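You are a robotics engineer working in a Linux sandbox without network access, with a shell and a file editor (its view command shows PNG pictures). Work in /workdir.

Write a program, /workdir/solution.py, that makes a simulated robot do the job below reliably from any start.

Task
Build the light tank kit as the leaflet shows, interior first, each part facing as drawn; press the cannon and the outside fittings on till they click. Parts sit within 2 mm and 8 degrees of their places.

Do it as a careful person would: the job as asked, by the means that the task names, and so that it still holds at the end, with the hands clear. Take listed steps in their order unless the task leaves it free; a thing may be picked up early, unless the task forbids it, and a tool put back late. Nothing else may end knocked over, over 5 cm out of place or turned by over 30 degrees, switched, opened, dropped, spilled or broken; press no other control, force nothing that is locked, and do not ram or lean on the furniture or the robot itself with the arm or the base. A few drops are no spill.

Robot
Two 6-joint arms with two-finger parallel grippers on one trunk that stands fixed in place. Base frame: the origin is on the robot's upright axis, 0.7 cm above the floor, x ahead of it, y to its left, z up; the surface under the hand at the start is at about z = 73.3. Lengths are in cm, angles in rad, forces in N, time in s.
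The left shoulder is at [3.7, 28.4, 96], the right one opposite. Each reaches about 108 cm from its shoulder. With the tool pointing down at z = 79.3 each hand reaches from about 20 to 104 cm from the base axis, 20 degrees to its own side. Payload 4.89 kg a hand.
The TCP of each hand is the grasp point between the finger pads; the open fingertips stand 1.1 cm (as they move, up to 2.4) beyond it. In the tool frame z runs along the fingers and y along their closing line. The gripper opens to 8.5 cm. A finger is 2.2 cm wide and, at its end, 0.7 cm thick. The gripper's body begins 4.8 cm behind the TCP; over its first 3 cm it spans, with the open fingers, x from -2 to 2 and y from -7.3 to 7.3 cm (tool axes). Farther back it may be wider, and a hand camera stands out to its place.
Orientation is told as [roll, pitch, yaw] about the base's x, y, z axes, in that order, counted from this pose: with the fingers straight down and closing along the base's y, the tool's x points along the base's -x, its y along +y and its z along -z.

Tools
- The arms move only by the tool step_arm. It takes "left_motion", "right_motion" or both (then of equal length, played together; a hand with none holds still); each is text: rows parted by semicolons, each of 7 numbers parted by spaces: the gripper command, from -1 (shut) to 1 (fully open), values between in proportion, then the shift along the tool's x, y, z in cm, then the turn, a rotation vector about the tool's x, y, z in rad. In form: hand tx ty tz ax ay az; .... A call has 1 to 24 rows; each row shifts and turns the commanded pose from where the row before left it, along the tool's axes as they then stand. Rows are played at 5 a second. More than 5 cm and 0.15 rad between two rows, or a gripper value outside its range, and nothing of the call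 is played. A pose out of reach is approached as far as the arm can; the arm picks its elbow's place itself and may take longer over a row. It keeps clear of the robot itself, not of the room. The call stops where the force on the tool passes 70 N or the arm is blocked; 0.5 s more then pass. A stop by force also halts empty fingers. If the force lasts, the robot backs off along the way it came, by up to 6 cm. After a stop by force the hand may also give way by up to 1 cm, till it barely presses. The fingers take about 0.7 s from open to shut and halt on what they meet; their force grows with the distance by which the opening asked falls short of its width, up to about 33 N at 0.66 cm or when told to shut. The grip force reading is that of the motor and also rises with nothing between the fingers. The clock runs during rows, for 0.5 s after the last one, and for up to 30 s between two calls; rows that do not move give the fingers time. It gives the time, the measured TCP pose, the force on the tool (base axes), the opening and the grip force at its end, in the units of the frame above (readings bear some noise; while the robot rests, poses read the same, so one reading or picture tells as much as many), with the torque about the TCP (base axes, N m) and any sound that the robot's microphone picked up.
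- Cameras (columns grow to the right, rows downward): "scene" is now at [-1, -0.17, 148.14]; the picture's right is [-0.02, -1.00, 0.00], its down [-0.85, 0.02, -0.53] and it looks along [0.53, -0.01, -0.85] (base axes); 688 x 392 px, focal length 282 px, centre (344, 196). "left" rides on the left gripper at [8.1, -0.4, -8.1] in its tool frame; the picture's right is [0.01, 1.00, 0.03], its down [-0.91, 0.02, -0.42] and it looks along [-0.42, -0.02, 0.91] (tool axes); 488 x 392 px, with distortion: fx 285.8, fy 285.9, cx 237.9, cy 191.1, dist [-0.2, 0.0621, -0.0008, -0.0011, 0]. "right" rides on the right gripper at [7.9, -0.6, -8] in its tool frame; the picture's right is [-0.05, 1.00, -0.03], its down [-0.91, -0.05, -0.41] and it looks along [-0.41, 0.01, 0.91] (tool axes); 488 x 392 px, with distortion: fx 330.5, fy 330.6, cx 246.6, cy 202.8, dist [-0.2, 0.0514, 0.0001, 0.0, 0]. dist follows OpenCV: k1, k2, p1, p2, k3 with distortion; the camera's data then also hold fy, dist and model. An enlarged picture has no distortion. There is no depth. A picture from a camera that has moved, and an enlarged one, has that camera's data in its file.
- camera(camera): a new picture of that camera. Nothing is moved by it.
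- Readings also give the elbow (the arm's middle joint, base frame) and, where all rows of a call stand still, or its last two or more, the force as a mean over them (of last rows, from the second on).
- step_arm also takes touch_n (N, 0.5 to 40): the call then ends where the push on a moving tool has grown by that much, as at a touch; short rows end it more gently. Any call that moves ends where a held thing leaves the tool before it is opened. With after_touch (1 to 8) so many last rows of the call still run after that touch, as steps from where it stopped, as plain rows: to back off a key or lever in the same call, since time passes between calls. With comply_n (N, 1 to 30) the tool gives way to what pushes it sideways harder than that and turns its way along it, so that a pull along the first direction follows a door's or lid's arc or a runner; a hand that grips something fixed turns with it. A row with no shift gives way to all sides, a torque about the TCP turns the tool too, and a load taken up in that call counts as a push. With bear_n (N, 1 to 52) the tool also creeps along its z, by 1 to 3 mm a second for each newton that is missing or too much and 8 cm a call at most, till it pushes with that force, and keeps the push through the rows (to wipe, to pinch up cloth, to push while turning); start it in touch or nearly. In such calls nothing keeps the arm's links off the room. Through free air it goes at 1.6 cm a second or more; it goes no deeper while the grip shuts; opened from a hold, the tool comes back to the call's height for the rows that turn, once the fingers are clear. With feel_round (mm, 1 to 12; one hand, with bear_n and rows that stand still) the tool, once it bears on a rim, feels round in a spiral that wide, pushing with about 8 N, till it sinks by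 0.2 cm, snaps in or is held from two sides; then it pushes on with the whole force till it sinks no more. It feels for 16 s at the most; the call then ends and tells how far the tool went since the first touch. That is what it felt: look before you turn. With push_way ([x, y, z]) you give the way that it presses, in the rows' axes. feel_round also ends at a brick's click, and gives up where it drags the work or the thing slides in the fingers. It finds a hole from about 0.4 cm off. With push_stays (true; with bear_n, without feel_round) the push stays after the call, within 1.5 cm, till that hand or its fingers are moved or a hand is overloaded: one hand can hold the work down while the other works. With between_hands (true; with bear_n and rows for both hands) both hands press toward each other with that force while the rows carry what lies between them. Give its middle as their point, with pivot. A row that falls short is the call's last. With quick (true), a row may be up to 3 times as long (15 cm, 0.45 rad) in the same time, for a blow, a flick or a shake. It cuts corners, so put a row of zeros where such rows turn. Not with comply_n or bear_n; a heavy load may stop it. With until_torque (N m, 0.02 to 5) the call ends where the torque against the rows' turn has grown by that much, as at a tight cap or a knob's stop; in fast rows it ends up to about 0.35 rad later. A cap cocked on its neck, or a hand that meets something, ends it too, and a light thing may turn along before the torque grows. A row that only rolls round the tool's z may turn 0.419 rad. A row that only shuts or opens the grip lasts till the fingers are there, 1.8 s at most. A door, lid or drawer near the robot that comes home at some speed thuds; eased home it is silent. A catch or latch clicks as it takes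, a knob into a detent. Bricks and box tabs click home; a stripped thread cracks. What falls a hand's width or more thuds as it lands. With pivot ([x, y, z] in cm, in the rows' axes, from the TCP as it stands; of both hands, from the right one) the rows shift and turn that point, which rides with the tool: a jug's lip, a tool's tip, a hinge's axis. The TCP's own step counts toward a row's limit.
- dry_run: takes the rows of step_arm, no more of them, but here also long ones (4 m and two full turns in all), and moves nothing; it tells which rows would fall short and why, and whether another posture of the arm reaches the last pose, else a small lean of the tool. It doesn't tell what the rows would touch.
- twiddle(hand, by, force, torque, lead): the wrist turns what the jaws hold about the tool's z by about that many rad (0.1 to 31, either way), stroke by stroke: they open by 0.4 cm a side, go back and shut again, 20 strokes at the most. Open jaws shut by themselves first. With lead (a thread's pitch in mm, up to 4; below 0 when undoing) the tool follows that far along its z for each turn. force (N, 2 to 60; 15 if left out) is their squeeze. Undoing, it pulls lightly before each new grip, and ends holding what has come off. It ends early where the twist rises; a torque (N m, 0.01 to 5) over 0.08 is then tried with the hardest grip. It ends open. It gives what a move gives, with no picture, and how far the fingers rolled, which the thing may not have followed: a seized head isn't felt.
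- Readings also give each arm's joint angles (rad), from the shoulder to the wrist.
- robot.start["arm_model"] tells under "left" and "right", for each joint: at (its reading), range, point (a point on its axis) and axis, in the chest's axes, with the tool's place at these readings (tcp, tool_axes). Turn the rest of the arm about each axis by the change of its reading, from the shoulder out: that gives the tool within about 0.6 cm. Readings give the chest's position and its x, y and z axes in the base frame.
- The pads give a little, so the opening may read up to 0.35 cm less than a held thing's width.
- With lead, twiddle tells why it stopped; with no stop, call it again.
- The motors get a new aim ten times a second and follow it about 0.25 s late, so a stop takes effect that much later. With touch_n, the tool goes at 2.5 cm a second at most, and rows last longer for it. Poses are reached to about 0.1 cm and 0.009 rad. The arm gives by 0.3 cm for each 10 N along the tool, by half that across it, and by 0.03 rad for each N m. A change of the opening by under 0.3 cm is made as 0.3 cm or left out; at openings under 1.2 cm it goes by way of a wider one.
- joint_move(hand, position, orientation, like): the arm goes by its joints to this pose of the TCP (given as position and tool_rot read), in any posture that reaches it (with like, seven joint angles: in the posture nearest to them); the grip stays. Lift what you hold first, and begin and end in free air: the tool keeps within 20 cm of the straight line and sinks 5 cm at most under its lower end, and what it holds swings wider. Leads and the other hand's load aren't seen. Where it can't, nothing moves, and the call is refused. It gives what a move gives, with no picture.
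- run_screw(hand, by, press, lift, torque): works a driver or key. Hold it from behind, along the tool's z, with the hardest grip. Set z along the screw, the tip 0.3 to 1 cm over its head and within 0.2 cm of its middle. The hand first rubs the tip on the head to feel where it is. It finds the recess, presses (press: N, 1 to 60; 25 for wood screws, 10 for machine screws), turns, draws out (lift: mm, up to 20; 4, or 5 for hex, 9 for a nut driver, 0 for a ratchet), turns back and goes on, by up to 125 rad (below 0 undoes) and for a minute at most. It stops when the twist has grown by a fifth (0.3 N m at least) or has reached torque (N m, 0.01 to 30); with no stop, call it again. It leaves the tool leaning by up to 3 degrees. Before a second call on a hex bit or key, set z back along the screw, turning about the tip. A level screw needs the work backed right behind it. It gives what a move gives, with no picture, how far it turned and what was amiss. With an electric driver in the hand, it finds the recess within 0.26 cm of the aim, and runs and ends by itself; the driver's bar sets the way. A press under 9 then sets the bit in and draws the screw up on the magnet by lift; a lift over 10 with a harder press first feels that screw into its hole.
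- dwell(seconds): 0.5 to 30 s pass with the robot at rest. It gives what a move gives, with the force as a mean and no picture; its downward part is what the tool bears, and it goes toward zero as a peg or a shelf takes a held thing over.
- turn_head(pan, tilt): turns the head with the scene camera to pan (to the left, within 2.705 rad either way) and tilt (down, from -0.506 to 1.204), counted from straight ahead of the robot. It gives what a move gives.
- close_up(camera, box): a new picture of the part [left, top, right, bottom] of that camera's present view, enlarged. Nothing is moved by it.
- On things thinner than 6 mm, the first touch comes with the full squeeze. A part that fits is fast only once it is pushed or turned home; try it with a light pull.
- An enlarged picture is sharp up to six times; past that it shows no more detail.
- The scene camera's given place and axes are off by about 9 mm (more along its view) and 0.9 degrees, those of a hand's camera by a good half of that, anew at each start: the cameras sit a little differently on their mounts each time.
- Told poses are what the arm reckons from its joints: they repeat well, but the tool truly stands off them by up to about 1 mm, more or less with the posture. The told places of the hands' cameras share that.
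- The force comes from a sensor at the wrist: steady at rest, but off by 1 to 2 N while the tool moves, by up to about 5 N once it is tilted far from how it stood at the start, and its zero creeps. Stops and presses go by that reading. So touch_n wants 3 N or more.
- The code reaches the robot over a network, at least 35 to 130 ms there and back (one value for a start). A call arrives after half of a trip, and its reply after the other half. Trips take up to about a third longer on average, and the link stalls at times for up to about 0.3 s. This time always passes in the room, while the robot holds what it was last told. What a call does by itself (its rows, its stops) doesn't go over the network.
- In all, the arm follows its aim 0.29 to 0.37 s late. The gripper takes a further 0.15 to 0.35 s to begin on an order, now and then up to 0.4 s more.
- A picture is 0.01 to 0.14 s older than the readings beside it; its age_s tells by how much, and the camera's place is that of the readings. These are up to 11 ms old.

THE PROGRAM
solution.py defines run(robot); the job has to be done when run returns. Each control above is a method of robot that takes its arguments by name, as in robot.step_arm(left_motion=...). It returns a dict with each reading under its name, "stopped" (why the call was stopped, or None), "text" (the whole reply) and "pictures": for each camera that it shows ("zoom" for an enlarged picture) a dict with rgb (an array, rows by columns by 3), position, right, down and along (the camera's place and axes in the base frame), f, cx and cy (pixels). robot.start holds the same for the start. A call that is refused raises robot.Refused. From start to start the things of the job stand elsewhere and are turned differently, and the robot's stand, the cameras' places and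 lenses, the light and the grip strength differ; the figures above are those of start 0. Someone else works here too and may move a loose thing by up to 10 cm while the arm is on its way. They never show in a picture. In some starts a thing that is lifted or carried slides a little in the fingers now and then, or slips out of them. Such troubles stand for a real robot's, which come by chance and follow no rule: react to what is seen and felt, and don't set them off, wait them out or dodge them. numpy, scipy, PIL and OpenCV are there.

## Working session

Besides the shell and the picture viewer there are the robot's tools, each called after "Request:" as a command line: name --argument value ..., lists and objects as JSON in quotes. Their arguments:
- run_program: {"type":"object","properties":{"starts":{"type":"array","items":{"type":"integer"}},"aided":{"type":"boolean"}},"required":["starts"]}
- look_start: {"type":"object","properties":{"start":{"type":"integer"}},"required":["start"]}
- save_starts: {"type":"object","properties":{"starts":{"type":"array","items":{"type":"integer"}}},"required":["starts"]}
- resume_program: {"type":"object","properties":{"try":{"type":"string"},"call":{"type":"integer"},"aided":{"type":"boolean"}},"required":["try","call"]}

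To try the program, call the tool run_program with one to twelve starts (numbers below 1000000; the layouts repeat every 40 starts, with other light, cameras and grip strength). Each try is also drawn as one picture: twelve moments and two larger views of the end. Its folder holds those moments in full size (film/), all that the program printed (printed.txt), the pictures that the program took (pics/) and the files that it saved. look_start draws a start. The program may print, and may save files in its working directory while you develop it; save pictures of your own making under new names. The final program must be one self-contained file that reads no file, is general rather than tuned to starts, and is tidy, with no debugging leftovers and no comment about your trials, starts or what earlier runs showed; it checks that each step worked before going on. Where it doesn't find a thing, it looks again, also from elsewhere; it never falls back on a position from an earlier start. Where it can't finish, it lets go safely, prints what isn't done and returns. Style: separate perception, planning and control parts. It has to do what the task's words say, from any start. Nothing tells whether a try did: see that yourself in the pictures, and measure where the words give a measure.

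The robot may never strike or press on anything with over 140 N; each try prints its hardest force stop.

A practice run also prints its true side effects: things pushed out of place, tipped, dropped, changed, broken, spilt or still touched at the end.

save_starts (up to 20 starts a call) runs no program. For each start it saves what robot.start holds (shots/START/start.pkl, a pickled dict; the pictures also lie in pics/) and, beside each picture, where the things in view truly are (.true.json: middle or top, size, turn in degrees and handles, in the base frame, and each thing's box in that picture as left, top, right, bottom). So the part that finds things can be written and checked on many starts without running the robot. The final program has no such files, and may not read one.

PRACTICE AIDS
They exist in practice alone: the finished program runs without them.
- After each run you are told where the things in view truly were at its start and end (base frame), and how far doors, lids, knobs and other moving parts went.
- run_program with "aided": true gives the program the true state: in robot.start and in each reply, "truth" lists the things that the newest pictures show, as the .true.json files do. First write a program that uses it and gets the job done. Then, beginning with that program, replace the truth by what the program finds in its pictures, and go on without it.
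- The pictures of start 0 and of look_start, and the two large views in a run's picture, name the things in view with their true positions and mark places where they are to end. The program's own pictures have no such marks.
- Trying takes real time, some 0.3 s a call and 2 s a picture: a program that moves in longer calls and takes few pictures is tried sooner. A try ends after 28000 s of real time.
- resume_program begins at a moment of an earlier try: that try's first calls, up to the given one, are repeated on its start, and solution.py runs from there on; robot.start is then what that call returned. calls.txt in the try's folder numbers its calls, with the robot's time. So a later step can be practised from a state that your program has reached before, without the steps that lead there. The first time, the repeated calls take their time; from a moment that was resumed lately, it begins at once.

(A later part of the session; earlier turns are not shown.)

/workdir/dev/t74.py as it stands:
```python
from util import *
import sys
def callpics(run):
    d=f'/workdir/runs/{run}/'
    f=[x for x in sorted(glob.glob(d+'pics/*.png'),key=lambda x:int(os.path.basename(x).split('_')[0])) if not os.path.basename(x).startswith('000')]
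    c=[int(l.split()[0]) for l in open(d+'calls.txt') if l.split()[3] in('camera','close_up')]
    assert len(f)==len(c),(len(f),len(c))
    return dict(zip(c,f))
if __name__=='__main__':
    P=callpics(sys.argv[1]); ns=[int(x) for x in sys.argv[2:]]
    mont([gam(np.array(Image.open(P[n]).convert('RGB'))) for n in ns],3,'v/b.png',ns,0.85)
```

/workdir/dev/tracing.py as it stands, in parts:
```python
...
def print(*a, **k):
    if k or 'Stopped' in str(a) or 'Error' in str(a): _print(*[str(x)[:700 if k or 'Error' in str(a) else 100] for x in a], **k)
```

Request:
run_program --starts '[244,250,256,262,268,274,280]'

```text
start 244: the program ran to its end; ended at 1131 s after 525 calls; force stops 0; side effects: none; picture: runs/061_start244/film.png
truly, at the start (base frame, cm): tank lower hull middle [56.6, -1.9, 76.6], turned 82.0 degrees; model gearbox middle [62.1, 24.9, 75.8], turned 171.0 degrees; model seat middle [48.1, 39.1, 75.1], turned -81.0 degrees; shell bin middle [60.8, -37.5, 75.9], turned -158.0 degrees; model engine middle [63.7, -31.0, 75.8], turned -162.0 degrees; model radiator middle [35.8, -14.7, 75.8], turned 118.0 degrees; model fuel cell middle [61.7, 33.1, 75.8], turned 112.0 degrees; tank nose deck middle [62.5, -48.7, 74.4], turned 143.0 degrees; tank turret deck middle [50.9, -26.2, 75.3], turned -55.0 degrees; tank grille deck middle [51.6, 18.5, 75.0], turned -98.0 degrees; tank exhaust deck middle [50.5, 29.6, 75.3], turned 86.0 degrees; tank turret middle [38.0, -37.6, 75.7], turned -1.0 degrees; model cannon middle [43.7, 19.7, 75.0], turned -96.0 degrees; tank cupola middle [63.4, 37.7, 74.0], turned 175.0 degrees; model searchlight middle [49.3, -41.2, 74.3], turned -103.0 degrees; round tank hatch middle [65.2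, 18.8, 74.7], turned 70.0 degrees
truly, at the end (base frame, cm): tank lower hull middle [56.6, -2.0, 76.6], turned 82.0 degrees; model gearbox middle [57.8, 6.5, 77.4], turned 83.0 degrees; model seat middle [57.3, 3.2, 77.6], turned 82.0 degrees; model fuel cell middle [55.3, -11.7, 77.4], turned 82.0 degrees; tank nose deck middle [57.7, 6.0, 79.8], turned 82.0 degrees; tank turret deck middle [56.9, 0.1, 79.8], turned 82.0 degrees; tank grille deck middle [56.1, -5.6, 79.5], turned 82.0 degrees; tank exhaust deck middle [55.4, -10.9, 79.8], turned 82.0 degrees; tank turret middle [57.1, 1.1, 82.1], turned 82.0 degrees; model cannon middle [58.1, 7.9, 81.9], turned 81.0 degrees; tank cupola middle [55.8, -1.0, 84.0], turned 82.0 degrees; model searchlight middle [58.8, 1.0, 84.2], turned 82.0 degrees; round tank hatch middle [54.8, 6.9, 81.0], turned 50.0 degrees; model locker middle [51.0, 0.9, 79.4], turned 82.0 degrees; model fuel drum middle [61.3, -11.2, 79.8], turned 83.0 degrees; model locker middle [62.7, -0.7, 79.4], turned 82.0 degrees
seat: it has moved

start 250: the program ran to its end; ended at 1222 s after 554 calls; force stops 0; side effects: none; picture: runs/061_start250/film.png
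truly, at the start (base frame, cm): tank lower hull middle [63.6, -0.7, 77.0], turned -95.0 degrees; model gearbox middle [71.5, 24.7, 76.1], turned -76.0 degrees; model seat middle [44.9, -17.6, 76.3], turned -174.0 degrees; shell bin middle [67.1, -31.2, 76.2], turned 2.0 degrees; model engine middle [50.1, -31.3, 76.2], turned -130.0 degrees; model radiator middle [44.7, -3.6, 76.2], turned 83.0 degrees; model fuel cell middle [73.2, 30.6, 76.1], turned 93.0 degrees; tank nose deck middle [60.5, -22.3, 75.6], turned -4.0 degrees; tank turret deck middle [63.0, 20.5, 75.6], turned 88.0 degrees; tank grille deck middle [62.1, -36.6, 75.3], turned -112.0 degrees; tank exhaust deck middle [62.1, 28.5, 75.7], turned 83.0 degrees; tank turret middle [58.1, -47.5, 75.2], turned -153.0 degrees; model cannon middle [54.4, 18.4, 75.3], turned 82.0 degrees; tank cupola middle [50.4, 2.6, 75.2], turned -29.0 degrees; model searchlight middle [71.9, -46.1, 74.6], turned -57.0 degrees; round tank hatch middle [74.6, 13.4, 75.0], turned 96.0 degrees
truly, at the end (base frame, cm): tank lower hull middle [63.7, -0.5, 77.0], turned -95.0 degrees; model gearbox middle [62.9, -9.2, 77.8], turned -95.0 degrees; model fuel cell middle [64.5, 9.6, 77.8], turned 85.0 degrees; tank nose deck middle [63.0, -8.9, 80.2], turned -95.0 degrees; tank turret deck middle [63.5, -2.7, 80.2], turned -95.0 degrees; tank grille deck middle [64.0, 3.2, 79.9], turned -95.0 degrees; tank exhaust deck middle [64.5, 8.8, 80.3], turned -95.0 degrees; tank turret middle [63.5, -3.8, 82.6], turned -95.0 degrees; model cannon middle [62.9, -10.8, 82.4], turned -95.0 degrees; tank cupola middle [64.6, -1.6, 84.5], turned -5.0 degrees; model searchlight middle [61.7, -3.8, 84.8], turned -95.0 degrees; round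 tank hatch middle [66.0, -9.6, 81.5], turned 84.0 degrees; model locker middle [69.5, -3.2, 79.8], turned -95.0 degrees; model fuel drum middle [58.3, 8.7, 80.3], turned -95.0 degrees; model locker middle [57.4, -2.2, 79.8], turned 86.0 degrees; model fuel drum middle [70.4, 7.7, 80.3], turned 84.0 degrees
turret deck: it has slipped from the fingers

start 256: the program ran to its end; ended at 1139 s after 529 calls; force stops 0; side effects: none; picture: runs/061_start256/film.png
truly, at the start (base frame, cm): tank lower hull middle [45.9, -0.7, 77.3], turned 21.0 degrees; model gearbox middle [51.5, 28.7, 76.4], turned 97.0 degrees; model seat middle [31.3, 29.0, 76.6], turned 7.0 degrees; shell bin middle [42.1, -42.0, 75.7], turned -58.0 degrees; model engine middle [35.5, -33.3, 76.5], turned -173.0 degrees; model radiator middle [53.2, 32.6, 76.5], turned 72.0 degrees; model fuel cell middle [59.5, -35.8, 76.4], turned 60.0 degrees; tank nose deck middle [53.8, -44.3, 75.1], turned 76.0 degrees; tank turret deck middle [46.3, -21.3, 75.9], turned -73.0 degrees; tank grille deck middle [40.8, 29.4, 75.6], turned -87.0 degrees; tank exhaust deck middle [42.3, 19.2, 76.0], turned -94.0 degrees; tank turret middle [34.9, -22.6, 76.4], turned 68.0 degrees; model cannon middle [33.3, 21.4, 75.6], turned 78.0 degrees; tank cupola middle [52.8, 14.4, 75.5], turned 110.0 degrees; model searchlight middle [36.2, -40.9, 74.9], turned -88.0 degrees; round tank hatch middle [29.3, 40.2, 74.5], turned 48.0 degrees
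truly, at the end (base frame, cm): tank lower hull middle [45.9, -0.7, 77.3], turned 21.0 degrees; model gearbox middle [54.1, 2.5, 78.1], turned -159.0 degrees; model engine middle [42.0, -2.1, 78.2], turned -159.0 degrees; model radiator middle [38.5, -3.5, 78.2], turned 21.0 degrees; tank nose deck middle [53.7, 2.4, 80.5], turned 21.0 degrees; tank turret deck middle [47.9, 0.2, 80.5], turned 21.0 degrees; tank grille deck middle [42.5, -2.0, 80.2], turned 21.0 degrees; tank exhaust deck middle [37.3, -4.0, 80.6], turned 21.0 degrees; tank turret middle [48.9, 0.6, 82.9], turned 21.0 degrees; model cannon middle [55.5, 3.1, 82.7], turned 21.0 degrees; tank cupola middle [46.5, 0.6, 84.8], turned 112.0 degrees; model searchlight middle [49.8, -1.0, 85.1], turned 21.0 degrees; round tank hatch middle [53.1, 5.4, 81.8], turned 19.0 degrees; model locker middle [45.8, 5.8, 80.1], turned -159.0 degrees; model fuel drum middle [35.7, 1.9, 80.6], turned 21.0 degrees; model locker middle [50.1, -5.5, 80.1], turned -159.0 degrees

start 262: the program ran to its end; ended at 1234 s after 565 calls; force stops 0; side effects: none; picture: runs/061_start262/film.png
truly, at the start (base frame, cm): tank lower hull middle [46.2, -8.6, 76.6], turned -83.0 degrees; model gearbox middle [58.0, 18.9, 75.9], turned -93.0 degrees; model seat middle [41.7, 10.1, 76.0], turned 99.0 degrees; shell bin middle [33.2, -29.1, 76.0], turned -83.0 degrees; model engine middle [49.9, -29.6, 75.9], turned -105.0 degrees; model radiator middle [51.1, -21.7, 75.9], turned 112.0 degrees; model fuel cell middle [55.6, 24.8, 75.9], turned -89.0 degrees; tank nose deck middle [43.8, -37.3, 75.4], turned 17.0 degrees; tank turret deck middle [44.9, 22.9, 75.4], turned 73.0 degrees; tank grille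 deck middle [46.7, 14.6, 75.1], turned 85.0 degrees; tank exhaust deck middle [42.2, -27.7, 75.5], turned -93.0 degrees; tank turret middle [40.5, -51.6, 75.0], turned 116.0 degrees; model cannon middle [38.5, 14.3, 75.1], turned -113.0 degrees; tank cupola middle [32.4, 26.2, 75.0], turned 167.0 degrees; model searchlight middle [28.2, -39.0, 74.9], turned 114.0 degrees; round tank hatch middle [61.6, 7.7, 74.1], turned -31.0 degrees
truly, at the end (base frame, cm): tank lower hull middle [43.2, -3.3, 76.6], turned -83.0 degrees; model gearbox middle [44.1, -11.0, 77.4], turned -83.0 degrees; model seat middle [43.8, -8.1, 77.5], turned -83.0 degrees; model engine middle [42.8, 0.3, 77.4], turned -83.0 degrees; model fuel cell middle [42.2, 5.5, 77.4], turned -83.0 degrees; tank nose deck middle [44.1, -10.6, 79.5], turned -83.0 degrees; tank turret deck middle [43.4, -5.2, 79.5], turned -83.0 degrees; tank grille deck middle [42.8, -0.1, 79.2], turned -83.0 degrees; tank exhaust deck middle [42.2, 4.8, 79.5], turned -83.0 degrees; tank turret middle [43.6, -6.2, 81.6], turned -83.0 degrees; model cannon middle [44.3, -12.4, 81.4], turned -83.0 degrees; tank cupola middle [44.2, -4.1, 83.3], turned 6.0 degrees; model searchlight middle [42.1, -6.5, 83.5], turned -83.0 degrees; round tank hatch middle [46.8, -10.8, 80.6], turned -35.0 degrees; model locker middle [48.8, -4.6, 79.1], turned 97.0 degrees; model fuel drum middle [37.0, 3.7, 79.5], turned -83.0 degrees
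hull: it has moved

start 268: the program ran to its end; ended at 2147 s after 824 calls; force stops 0; side effects: none; picture: runs/061_start268/film.png
truly, at the start (base frame, cm): tank lower hull middle [60.5, 4.6, 77.2], turned -85.0 degrees; model gearbox middle [66.1, 33.7, 76.4], turned -115.0 degrees; model seat middle [50.8, 1.9, 76.6], turned -120.0 degrees; shell bin middle [52.6, -38.1, 75.7], turned -10.0 degrees; model engine middle [58.8, -17.5, 76.5], turned -95.0 degrees; model radiator middle [66.4, 38.8, 76.5], turned 165.0 degrees; model fuel cell middle [60.0, -10.6, 76.4], turned 162.0 degrees; tank nose deck middle [63.3, -27.4, 75.9], turned 11.0 degrees; tank turret deck middle [70.1, -42.3, 75.1], turned -160.0 degrees; tank grille deck middle [57.0, 26.0, 75.6], turned 95.0 degrees; tank exhaust deck middle [56.2, 33.9, 76.0], turned 96.0 degrees; tank turret middle [52.5, -19.6, 76.4], turned 113.0 degrees; model cannon middle [47.2, 26.1, 75.6], turned -45.0 degrees; tank cupola middle [68.0, 22.8, 75.5], turned 24.0 degrees; model searchlight middle [73.9, -29.1, 75.4], turned 159.0 degrees; round tank hatch middle [55.3, 44.7, 74.5], turned 20.0 degrees
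truly, at the end (base frame, cm): tank lower hull middle [60.4, 4.7, 77.2], turned -85.0 degrees; model gearbox middle [61.3, -3.6, 78.0], turned 96.0 degrees; model seat middle [61.0, -0.4, 78.1], turned -84.0 degrees; model radiator middle [59.8, 12.1, 78.0], turned 95.0 degrees; tank nose deck middle [61.2, -3.2, 80.3], turned -85.0 degrees; tank turret deck middle [60.7, 2.6, 80.3], turned -84.0 degrees; tank grille deck middle [60.1, 8.1, 80.0], turned -85.0 degrees; tank exhaust deck middle [59.6, 13.4, 80.3], turned -85.0 degrees; tank turret middle [60.8, 1.6, 82.5], turned -84.0 degrees; model cannon middle [61.5, -5.0, 82.3], turned -84.0 degrees; tank cupola middle [61.4, 3.8, 84.3], turned 51.0 degrees; model searchlight middle [59.2, 1.3, 84.5], turned -85.0 degrees; round tank hatch middle [64.1, -3.4, 81.5], turned -35.0 degrees; model locker middle [55.0, 2.1, 79.9], turned -85.0 degrees; model fuel drum middle [65.4, 13.3, 80.3], turned 95.0 degrees; model locker middle [66.3, 3.1, 79.9], turned 96.0 degrees
seat: it has slipped from the fingers
nose deck: it has slipped from the fingers
grille deck: it has slipped from the fingers
grille deck: the fingers did not get hold of it
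grille deck: it has slipped from the fingers

start 274: the program ran to its end; ended at 1181 s after 548 calls; force stops 0; side effects: none; picture: runs/061_start274/film.png
truly, at the start (base frame, cm): tank lower hull middle [46.0, -4.5, 76.7], turned -108.0 degrees; model gearbox middle [55.3, 23.9, 75.8], turned -110.0 degrees; model seat middle [27.5, -8.9, 76.0], turned 111.0 degrees; shell bin middle [51.3, -49.8, 75.0], turned 3.0 degrees; model engine middle [53.2, -41.8, 75.9], turned 130.0 degrees; model radiator middle [55.6, 27.8, 75.9], turned -91.0 degrees; model fuel cell middle [26.6, -39.6, 75.8], turned -169.0 degrees; tank nose deck middle [37.3, -40.6, 75.3], turned 79.0 degrees; tank turret deck middle [39.4, -28.9, 75.3], turned -178.0 degrees; tank grille deck middle [45.6, 16.4, 75.0], turned 87.0 degrees; tank exhaust deck middle [31.5, -30.2, 75.4], turned 3.0 degrees; tank turret middle [47.1, 25.7, 75.8], turned -1.0 degrees; model cannon middle [36.8, 13.8, 75.0], turned 88.0 degrees; tank cupola middle [32.6, 19.1, 74.9], turned -106.0 degrees; model searchlight middle [34.3, -47.7, 74.2], turned -87.0 degrees; round tank hatch middle [57.4, 18.2, 74.7], turned -69.0 degrees
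truly, at the end (base frame, cm): tank lower hull middle [46.0, -4.4, 76.7], turned -108.0 degrees; model gearbox middle [43.3, -12.9, 77.5], turned 73.0 degrees; model radiator middle [48.5, 3.2, 77.6], turned 73.0 degrees; tank nose deck middle [43.4, -12.5, 79.9], turned -108.0 degrees; tank turret deck middle [45.3, -6.6, 79.9], turned -107.0 degrees; tank grille deck middle [47.1, -0.9, 79.6], turned -108.0 degrees; tank exhaust deck middle [48.8, 4.6, 80.0], turned -108.0 degrees; tank turret middle [45.0, -7.7, 82.3], turned -107.0 degrees; model cannon middle [42.9, -14.5, 82.2], turned -107.0 degrees; tank cupola middle [46.6, -5.8, 84.3], turned -153.0 degrees; model searchlight middle [43.2, -7.3, 84.6], turned -109.0 degrees; round tank hatch middle [46.2, -13.9, 81.3], turned -102.0 degrees; model locker middle [51.2, -8.4, 79.5], turned 72.0 degrees; model fuel drum middle [42.8, 5.8, 80.0], turned 72.0 degrees; model locker middle [39.4, -4.7, 79.5], turned 72.0 degrees; model fuel drum middle [54.5, 2.1, 80.0], turned -108.0 degrees
shell bin: it has moved

start 280: the program ran to its end; ended at 2240 s after 901 calls; force stops 1, the hardest at 70 N; side effects: none; picture: runs/061_start280/film.png
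truly, at the start (base frame, cm): tank lower hull middle [49.2, -0.6, 76.8], turned -86.0 degrees; model gearbox middle [50.2, 32.8, 75.9], turned -84.0 degrees; model seat middle [30.0, 13.0, 76.1], turned -64.0 degrees; shell bin middle [59.2, -27.7, 76.0], turned -26.0 degrees; model engine middle [57.5, -17.7, 76.0], turned 92.0 degrees; model radiator middle [51.7, 37.8, 76.0], turned 35.0 degrees; model fuel cell middle [34.3, 2.2, 75.9], turned 118.0 degrees; tank nose deck middle [39.3, 35.1, 75.4], turned -107.0 degrees; tank turret deck middle [48.4, -23.5, 75.4], turned 162.0 degrees; tank grille deck middle [43.6, 24.1, 75.1], turned -109.0 degrees; tank exhaust deck middle [42.9, -33.9, 75.5], turned 167.0 degrees; tank turret middle [33.3, -18.0, 75.9], turned 131.0 degrees; model cannon middle [34.5, 24.3, 75.1], turned 84.0 degrees; tank cupola middle [69.3, 34.2, 74.1], turned -116.0 degrees; model searchlight middle [50.6, -40.0, 74.4], turned -2.0 degrees; round tank hatch middle [38.2, 19.3, 74.8], turned 12.0 degrees
truly, at the end (base frame, cm): tank lower hull middle [49.2, -0.6, 76.8], turned -86.0 degrees; model gearbox middle [49.8, -9.4, 77.6], turned -86.0 degrees; model seat middle [49.6, -6.0, 77.8], turned -86.0 degrees; shell bin middle [49.3, -1.8, 77.7], turned 94.0 degrees; model engine middle [49.0, 3.6, 77.7], turned 94.0 degrees; model radiator middle [48.7, 7.3, 77.7], turned -87.0 degrees; model fuel cell middle [48.6, 9.4, 77.6], turned 94.0 degrees; tank nose deck middle [49.8, -9.0, 80.0], turned -86.0 degrees; tank turret deck middle [49.3, -0.1, 80.4], turned -86.0 degrees; tank grille deck middle [43.6, 24.1, 75.1], turned -109.0 degrees; tank exhaust deck middle [48.3, -1.7, 82.5], turned -89.0 degrees; tank turret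 middle [33.3, -18.0, 75.9], turned 131.0 degrees; model cannon middle [34.5, 24.3, 75.1], turned 84.0 degrees; tank cupola middle [69.3, 34.2, 74.1], turned -116.0 degrees; model searchlight middle [50.6, -40.0, 74.4], turned -2.0 degrees; round tank hatch middle [38.2, 19.3, 74.8], turned 12.0 degrees
exhaust deck: it has turned in the fingers
exhaust deck: it has slipped from the fingers
turret deck: it has left its place
turret deck: it is nowhere to be seen
turret deck: it is nowhere to be seen
turret deck: it is nowhere to be seen
Stopped: the turret deck could not be built in.
Not built in: turret deck, exhaust deck, grille deck, turret, cannon, searchlight, cupola, hatch, crate, crate, drum, drum.
```

```bash
cd /workdir/dev; awk '{printf "%s:%s%s ", $1, $2, ($4=="step_arm"?"":substr($4,1,2))}' ../runs/061_start280/calls.txt | cut -c1900-3700; echo; grep -v "step_arm$\|close_up$\|camera$" ../runs/061_start280/calls.txt | tail
```

```text
cl 191:428.5 192:428.6cl 193:437.9 194:438.0cl 195:440.9 196:442.8 197:448.1 198:448.2cl 199:451.1 200:451.2cl 201:454.2 202:456.3 203:458.8 204:458.9cl 205:461.9 206:462.0cl 207:464.1 208:464.2cl 209:472.3 210:472.4cl 211:475.4 212:476.8 213:482.3 214:484.0 215:485.3 216:491.1 217:492.0 218:495.7 219:497.4 220:499.1 221:502.8 222:504.7 223:504.8ca 224:504.9cl 225:505.1cl 226:505.3cl 227:505.5cl 228:505.7cl 229:505.8cl 230:506.0cl 231:506.2cl 232:506.4cl 233:506.5cl 234:506.7cl 235:506.9cl 236:518.7 237:524.0 238:524.1cl 239:526.3 240:526.4cl 241:532.9 242:534.2 243:534.3cl 244:536.4 245:536.5cl 246:541.1 247:541.2cl 248:544.1 249:546.4 250:551.1 251:552.4 252:554.1 253:558.2 254:560.1 255:560.2ca 256:560.4cl 257:560.5cl 258:560.8cl 259:560.9cl 260:561.1cl 261:561.3cl 262:561.5cl 263:561.6cl 264:561.8cl 265:562.0cl 266:562.2cl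 267:562.4cl 268:576.9 269:580.4 270:580.5cl 271:582.6 272:582.7cl 273:590.1 274:595.6 275:597.4 276:597.5cl 277:599.7 278:599.8cl 279:631.3 280:632.8 281:632.9cl 282:635.0 283:635.1cl 284:640.5 285:640.6cl 286:642.7 287:642.9cl 288:646.9 289:647.0cl 290:649.2 291:649.3cl 292:658.9 293:659.8 294:665.3 295:666.2 296:666.3cl 297:668.4 298:668.5cl 299:691.3 300:692.2 301:694.0 302:694.1ca 303:694.2cl 304:694.3cl 305:694.5cl 306:694.7cl 307:694.9cl 308:695.0cl 309:695.2cl 310:695.4cl 311:695.5cl 312:695.7cl 313:695.8cl 314:696.0cl 315:713.7 316:713.8ca 317:713.9cl 318:714.1cl 319:714.3cl 320:714.4cl 321:714.6cl 322:714.8cl 323:714.9cl 324:715.1cl 325:715.2cl 326:715.4cl 327:715.6cl 328:715.7cl 329:734.6 330:738.1 331:738.2cl 332:740.3 333:740.4cl 334:758.2 335:758.3cl 336:760.4 337:760.5cl 338:773.7 339:773.8cl 340:776.0 341:776.1cl 342:785.7 343:789.6 344:789.8cl 345:791.9 346:792.0cl 347:812.0 348:817.5 349:818.8 350:818.9cl 351:821.0 352:821.2cl 353:

4 12.4 s turn_head
```

```bash
cd /workdir/dev; python t74.py 061_start280 204 208 210 240 245 247 270 272 276 278 281 287
```

```text
(no output)
```

View /workdir/dev/v/b.png

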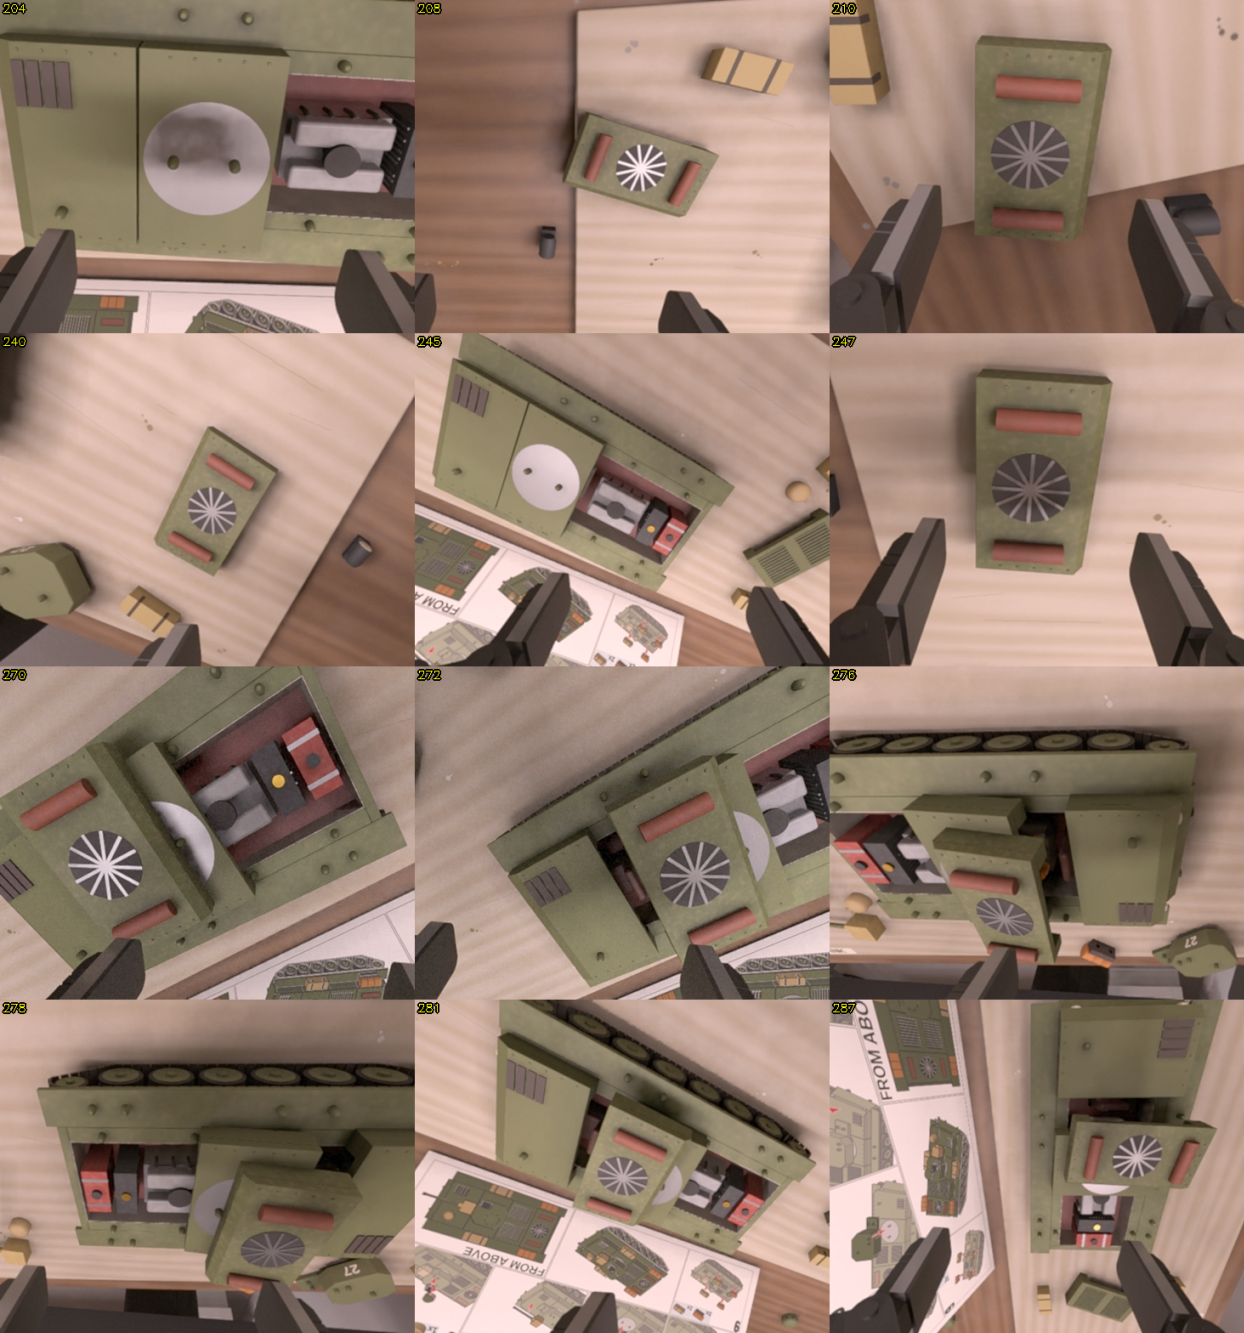

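```bash
cd /workdir; cat > solution.py <<'E'
def run(robot):
    s=robot.start
    print({k:v for k,v in s.items() if k.startswith('right') or k in('stopped','heard','clock')})
    for c in ('right','scene'):
        r=robot.camera(camera=c)
E
```

```text
(no output)
```

Request:
resume_program --try "061_start280" --call 250

```text
start 280: the program ran to its end; ended at 551 s after 2 calls; force stops 1, the hardest at 70 N; side effects: the hand isn't clear of tk rear deck; picture: runs/062_start280/film.png
truly, at the start (base frame, cm): tank lower hull middle [49.2, -0.6, 76.8], turned -86.0 degrees; model gearbox middle [50.2, 32.8, 75.9], turned -84.0 degrees; model seat middle [30.0, 13.0, 76.1], turned -64.0 degrees; shell bin middle [59.2, -27.7, 76.0], turned -26.0 degrees; model engine middle [57.5, -17.7, 76.0], turned 92.0 degrees; model radiator middle [51.7, 37.8, 76.0], turned 35.0 degrees; model fuel cell middle [34.3, 2.2, 75.9], turned 118.0 degrees; tank nose deck middle [39.3, 35.1, 75.4], turned -107.0 degrees; tank turret deck middle [48.4, -23.5, 75.4], turned 162.0 degrees; tank grille deck middle [43.6, 24.1, 75.1], turned -109.0 degrees; tank exhaust deck middle [42.9, -33.9, 75.5], turned 167.0 degrees; tank turret middle [33.3, -18.0, 75.9], turned 131.0 degrees; model cannon middle [34.5, 24.3, 75.1], turned 84.0 degrees; tank cupola middle [69.3, 34.2, 74.1], turned -116.0 degrees; model searchlight middle [50.6, -40.0, 74.4], turned -2.0 degrees; round tank hatch middle [38.2, 19.3, 74.8], turned 12.0 degrees
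truly, at the end (base frame, cm): tank lower hull middle [49.2, -0.6, 76.8], turned -86.0 degrees; model gearbox middle [49.8, -9.4, 77.6], turned -86.0 degrees; model seat middle [49.6, -6.0, 77.8], turned -86.0 degrees; model engine middle [49.0, 3.6, 77.7], turned 94.0 degrees; model radiator middle [48.7, 7.3, 77.7], turned -87.0 degrees; model fuel cell middle [48.6, 9.4, 77.6], turned 94.0 degrees; tank nose deck middle [49.8, -9.0, 80.0], turned -86.0 degrees; tank turret deck middle [49.3, -0.1, 80.4], turned -86.0 degrees; tank grille deck middle [43.6, 24.1, 75.1], turned -109.0 degrees; tank exhaust deck middle [48.3, -1.7, 82.5], turned -89.0 degrees; tank turret middle [33.3, -18.0, 75.9], turned 131.0 degrees; model cannon middle [34.5, 24.3, 75.1], turned 84.0 degrees; tank cupola middle [69.3, 34.2, 74.1], turned -116.0 degrees; model searchlight middle [50.6, -40.0, 74.4], turned -2.0 degrees; round tank hatch middle [38.2, 19.3, 74.8], turned 12.0 degrees; model locker middle [52.4, 25.6, 75.0], turned 100.0 degrees
{'stopped': 'stopped in row 20 (right hand): the held thing left the tool; the commanded pose is now the measured one', 'clock': 551.1, 'right_position': [48.59, -1.17, 85.69], 'right_tool_rot': [0.002, 0.004, 0.045], 'right_contact_force': [0.6, -0.1, -1.5], 'right_wrist_torque': [0.04, 0.07, 0.01], 'right_opening': 0.43, 'right_grasp_force': 1.9, 'right_joint angles': [0.534, 0.417, 0.0, 1.843, 2.257, 1.567, 0.489], 'right_elbow': [20.52, -32.6, 134.8], "right joints allow a turn about the tool's z of": [2.443, -3.491]}
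```

Request:
resume_program --try "061_start280" --call 213

```text
start 280: the program ran to its end; ended at 483 s after 2 calls; force stops 1, the hardest at 70 N; side effects: tk rear deck is still touched; picture: runs/063_start280/film.png
truly, at the start (base frame, cm): tank lower hull middle [49.2, -0.6, 76.8], turned -86.0 degrees; model gearbox middle [50.2, 32.8, 75.9], turned -84.0 degrees; model seat middle [30.0, 13.0, 76.1], turned -64.0 degrees; shell bin middle [59.2, -27.7, 76.0], turned -26.0 degrees; model engine middle [57.5, -17.7, 76.0], turned 92.0 degrees; model radiator middle [51.7, 37.8, 76.0], turned 35.0 degrees; model fuel cell middle [34.3, 2.2, 75.9], turned 118.0 degrees; tank nose deck middle [39.3, 35.1, 75.4], turned -107.0 degrees; tank turret deck middle [48.4, -23.5, 75.4], turned 162.0 degrees; tank grille deck middle [43.6, 24.1, 75.1], turned -109.0 degrees; tank exhaust deck middle [42.9, -33.9, 75.5], turned 167.0 degrees; tank turret middle [33.3, -18.0, 75.9], turned 131.0 degrees; model cannon middle [34.5, 24.3, 75.1], turned 84.0 degrees; tank cupola middle [69.3, 34.2, 74.1], turned -116.0 degrees; model searchlight middle [50.6, -40.0, 74.4], turned -2.0 degrees; round tank hatch middle [38.2, 19.3, 74.8], turned 12.0 degrees
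truly, at the end (base frame, cm): tank lower hull middle [49.2, -0.6, 76.8], turned -86.0 degrees; model gearbox middle [49.8, -9.4, 77.6], turned -86.0 degrees; shell bin middle [49.3, -1.8, 77.7], turned 94.0 degrees; model engine middle [49.0, 3.6, 77.7], turned 94.0 degrees; model radiator middle [48.7, 7.3, 77.7], turned -87.0 degrees; model fuel cell middle [48.6, 9.4, 77.6], turned 94.0 degrees; tank nose deck middle [49.8, -9.0, 80.0], turned -86.0 degrees; tank turret deck middle [49.4, -2.8, 80.0], turned -86.0 degrees; tank grille deck middle [43.6, 24.1, 75.1], turned -109.0 degrees; tank exhaust deck middle [48.1, 4.9, 83.7], turned -96.0 degrees; tank turret middle [33.3, -18.0, 75.9], turned 131.0 degrees; model cannon middle [34.5, 24.3, 75.1], turned 84.0 degrees; tank cupola middle [69.3, 34.2, 74.1], turned -116.0 degrees; model searchlight middle [50.6, -40.0, 74.4], turned -2.0 degrees; round tank hatch middle [38.2, 19.3, 74.8], turned 12.0 degrees; model locker middle [52.4, 25.6, 75.0], turned 100.0 degrees
{'stopped': None, 'clock': 482.3, 'right_position': [48.06, 4.71, 85.84], 'right_tool_rot': [0.006, 0.0, -0.107], 'right_contact_force': [0.2, -0.4, -0.8], 'right_wrist_torque': [0.08, 0.02, 0.01], 'right_opening': 5.13, 'right_grasp_force': 55.9, 'right_joint angles': [0.621, 0.489, 0.0, 1.726, 2.217, 1.567, 0.726], 'right_elbow': [21.79, -29.81, 133.5], "right joints allow a turn about the tool's z of": [2.269, -3.665]}
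```

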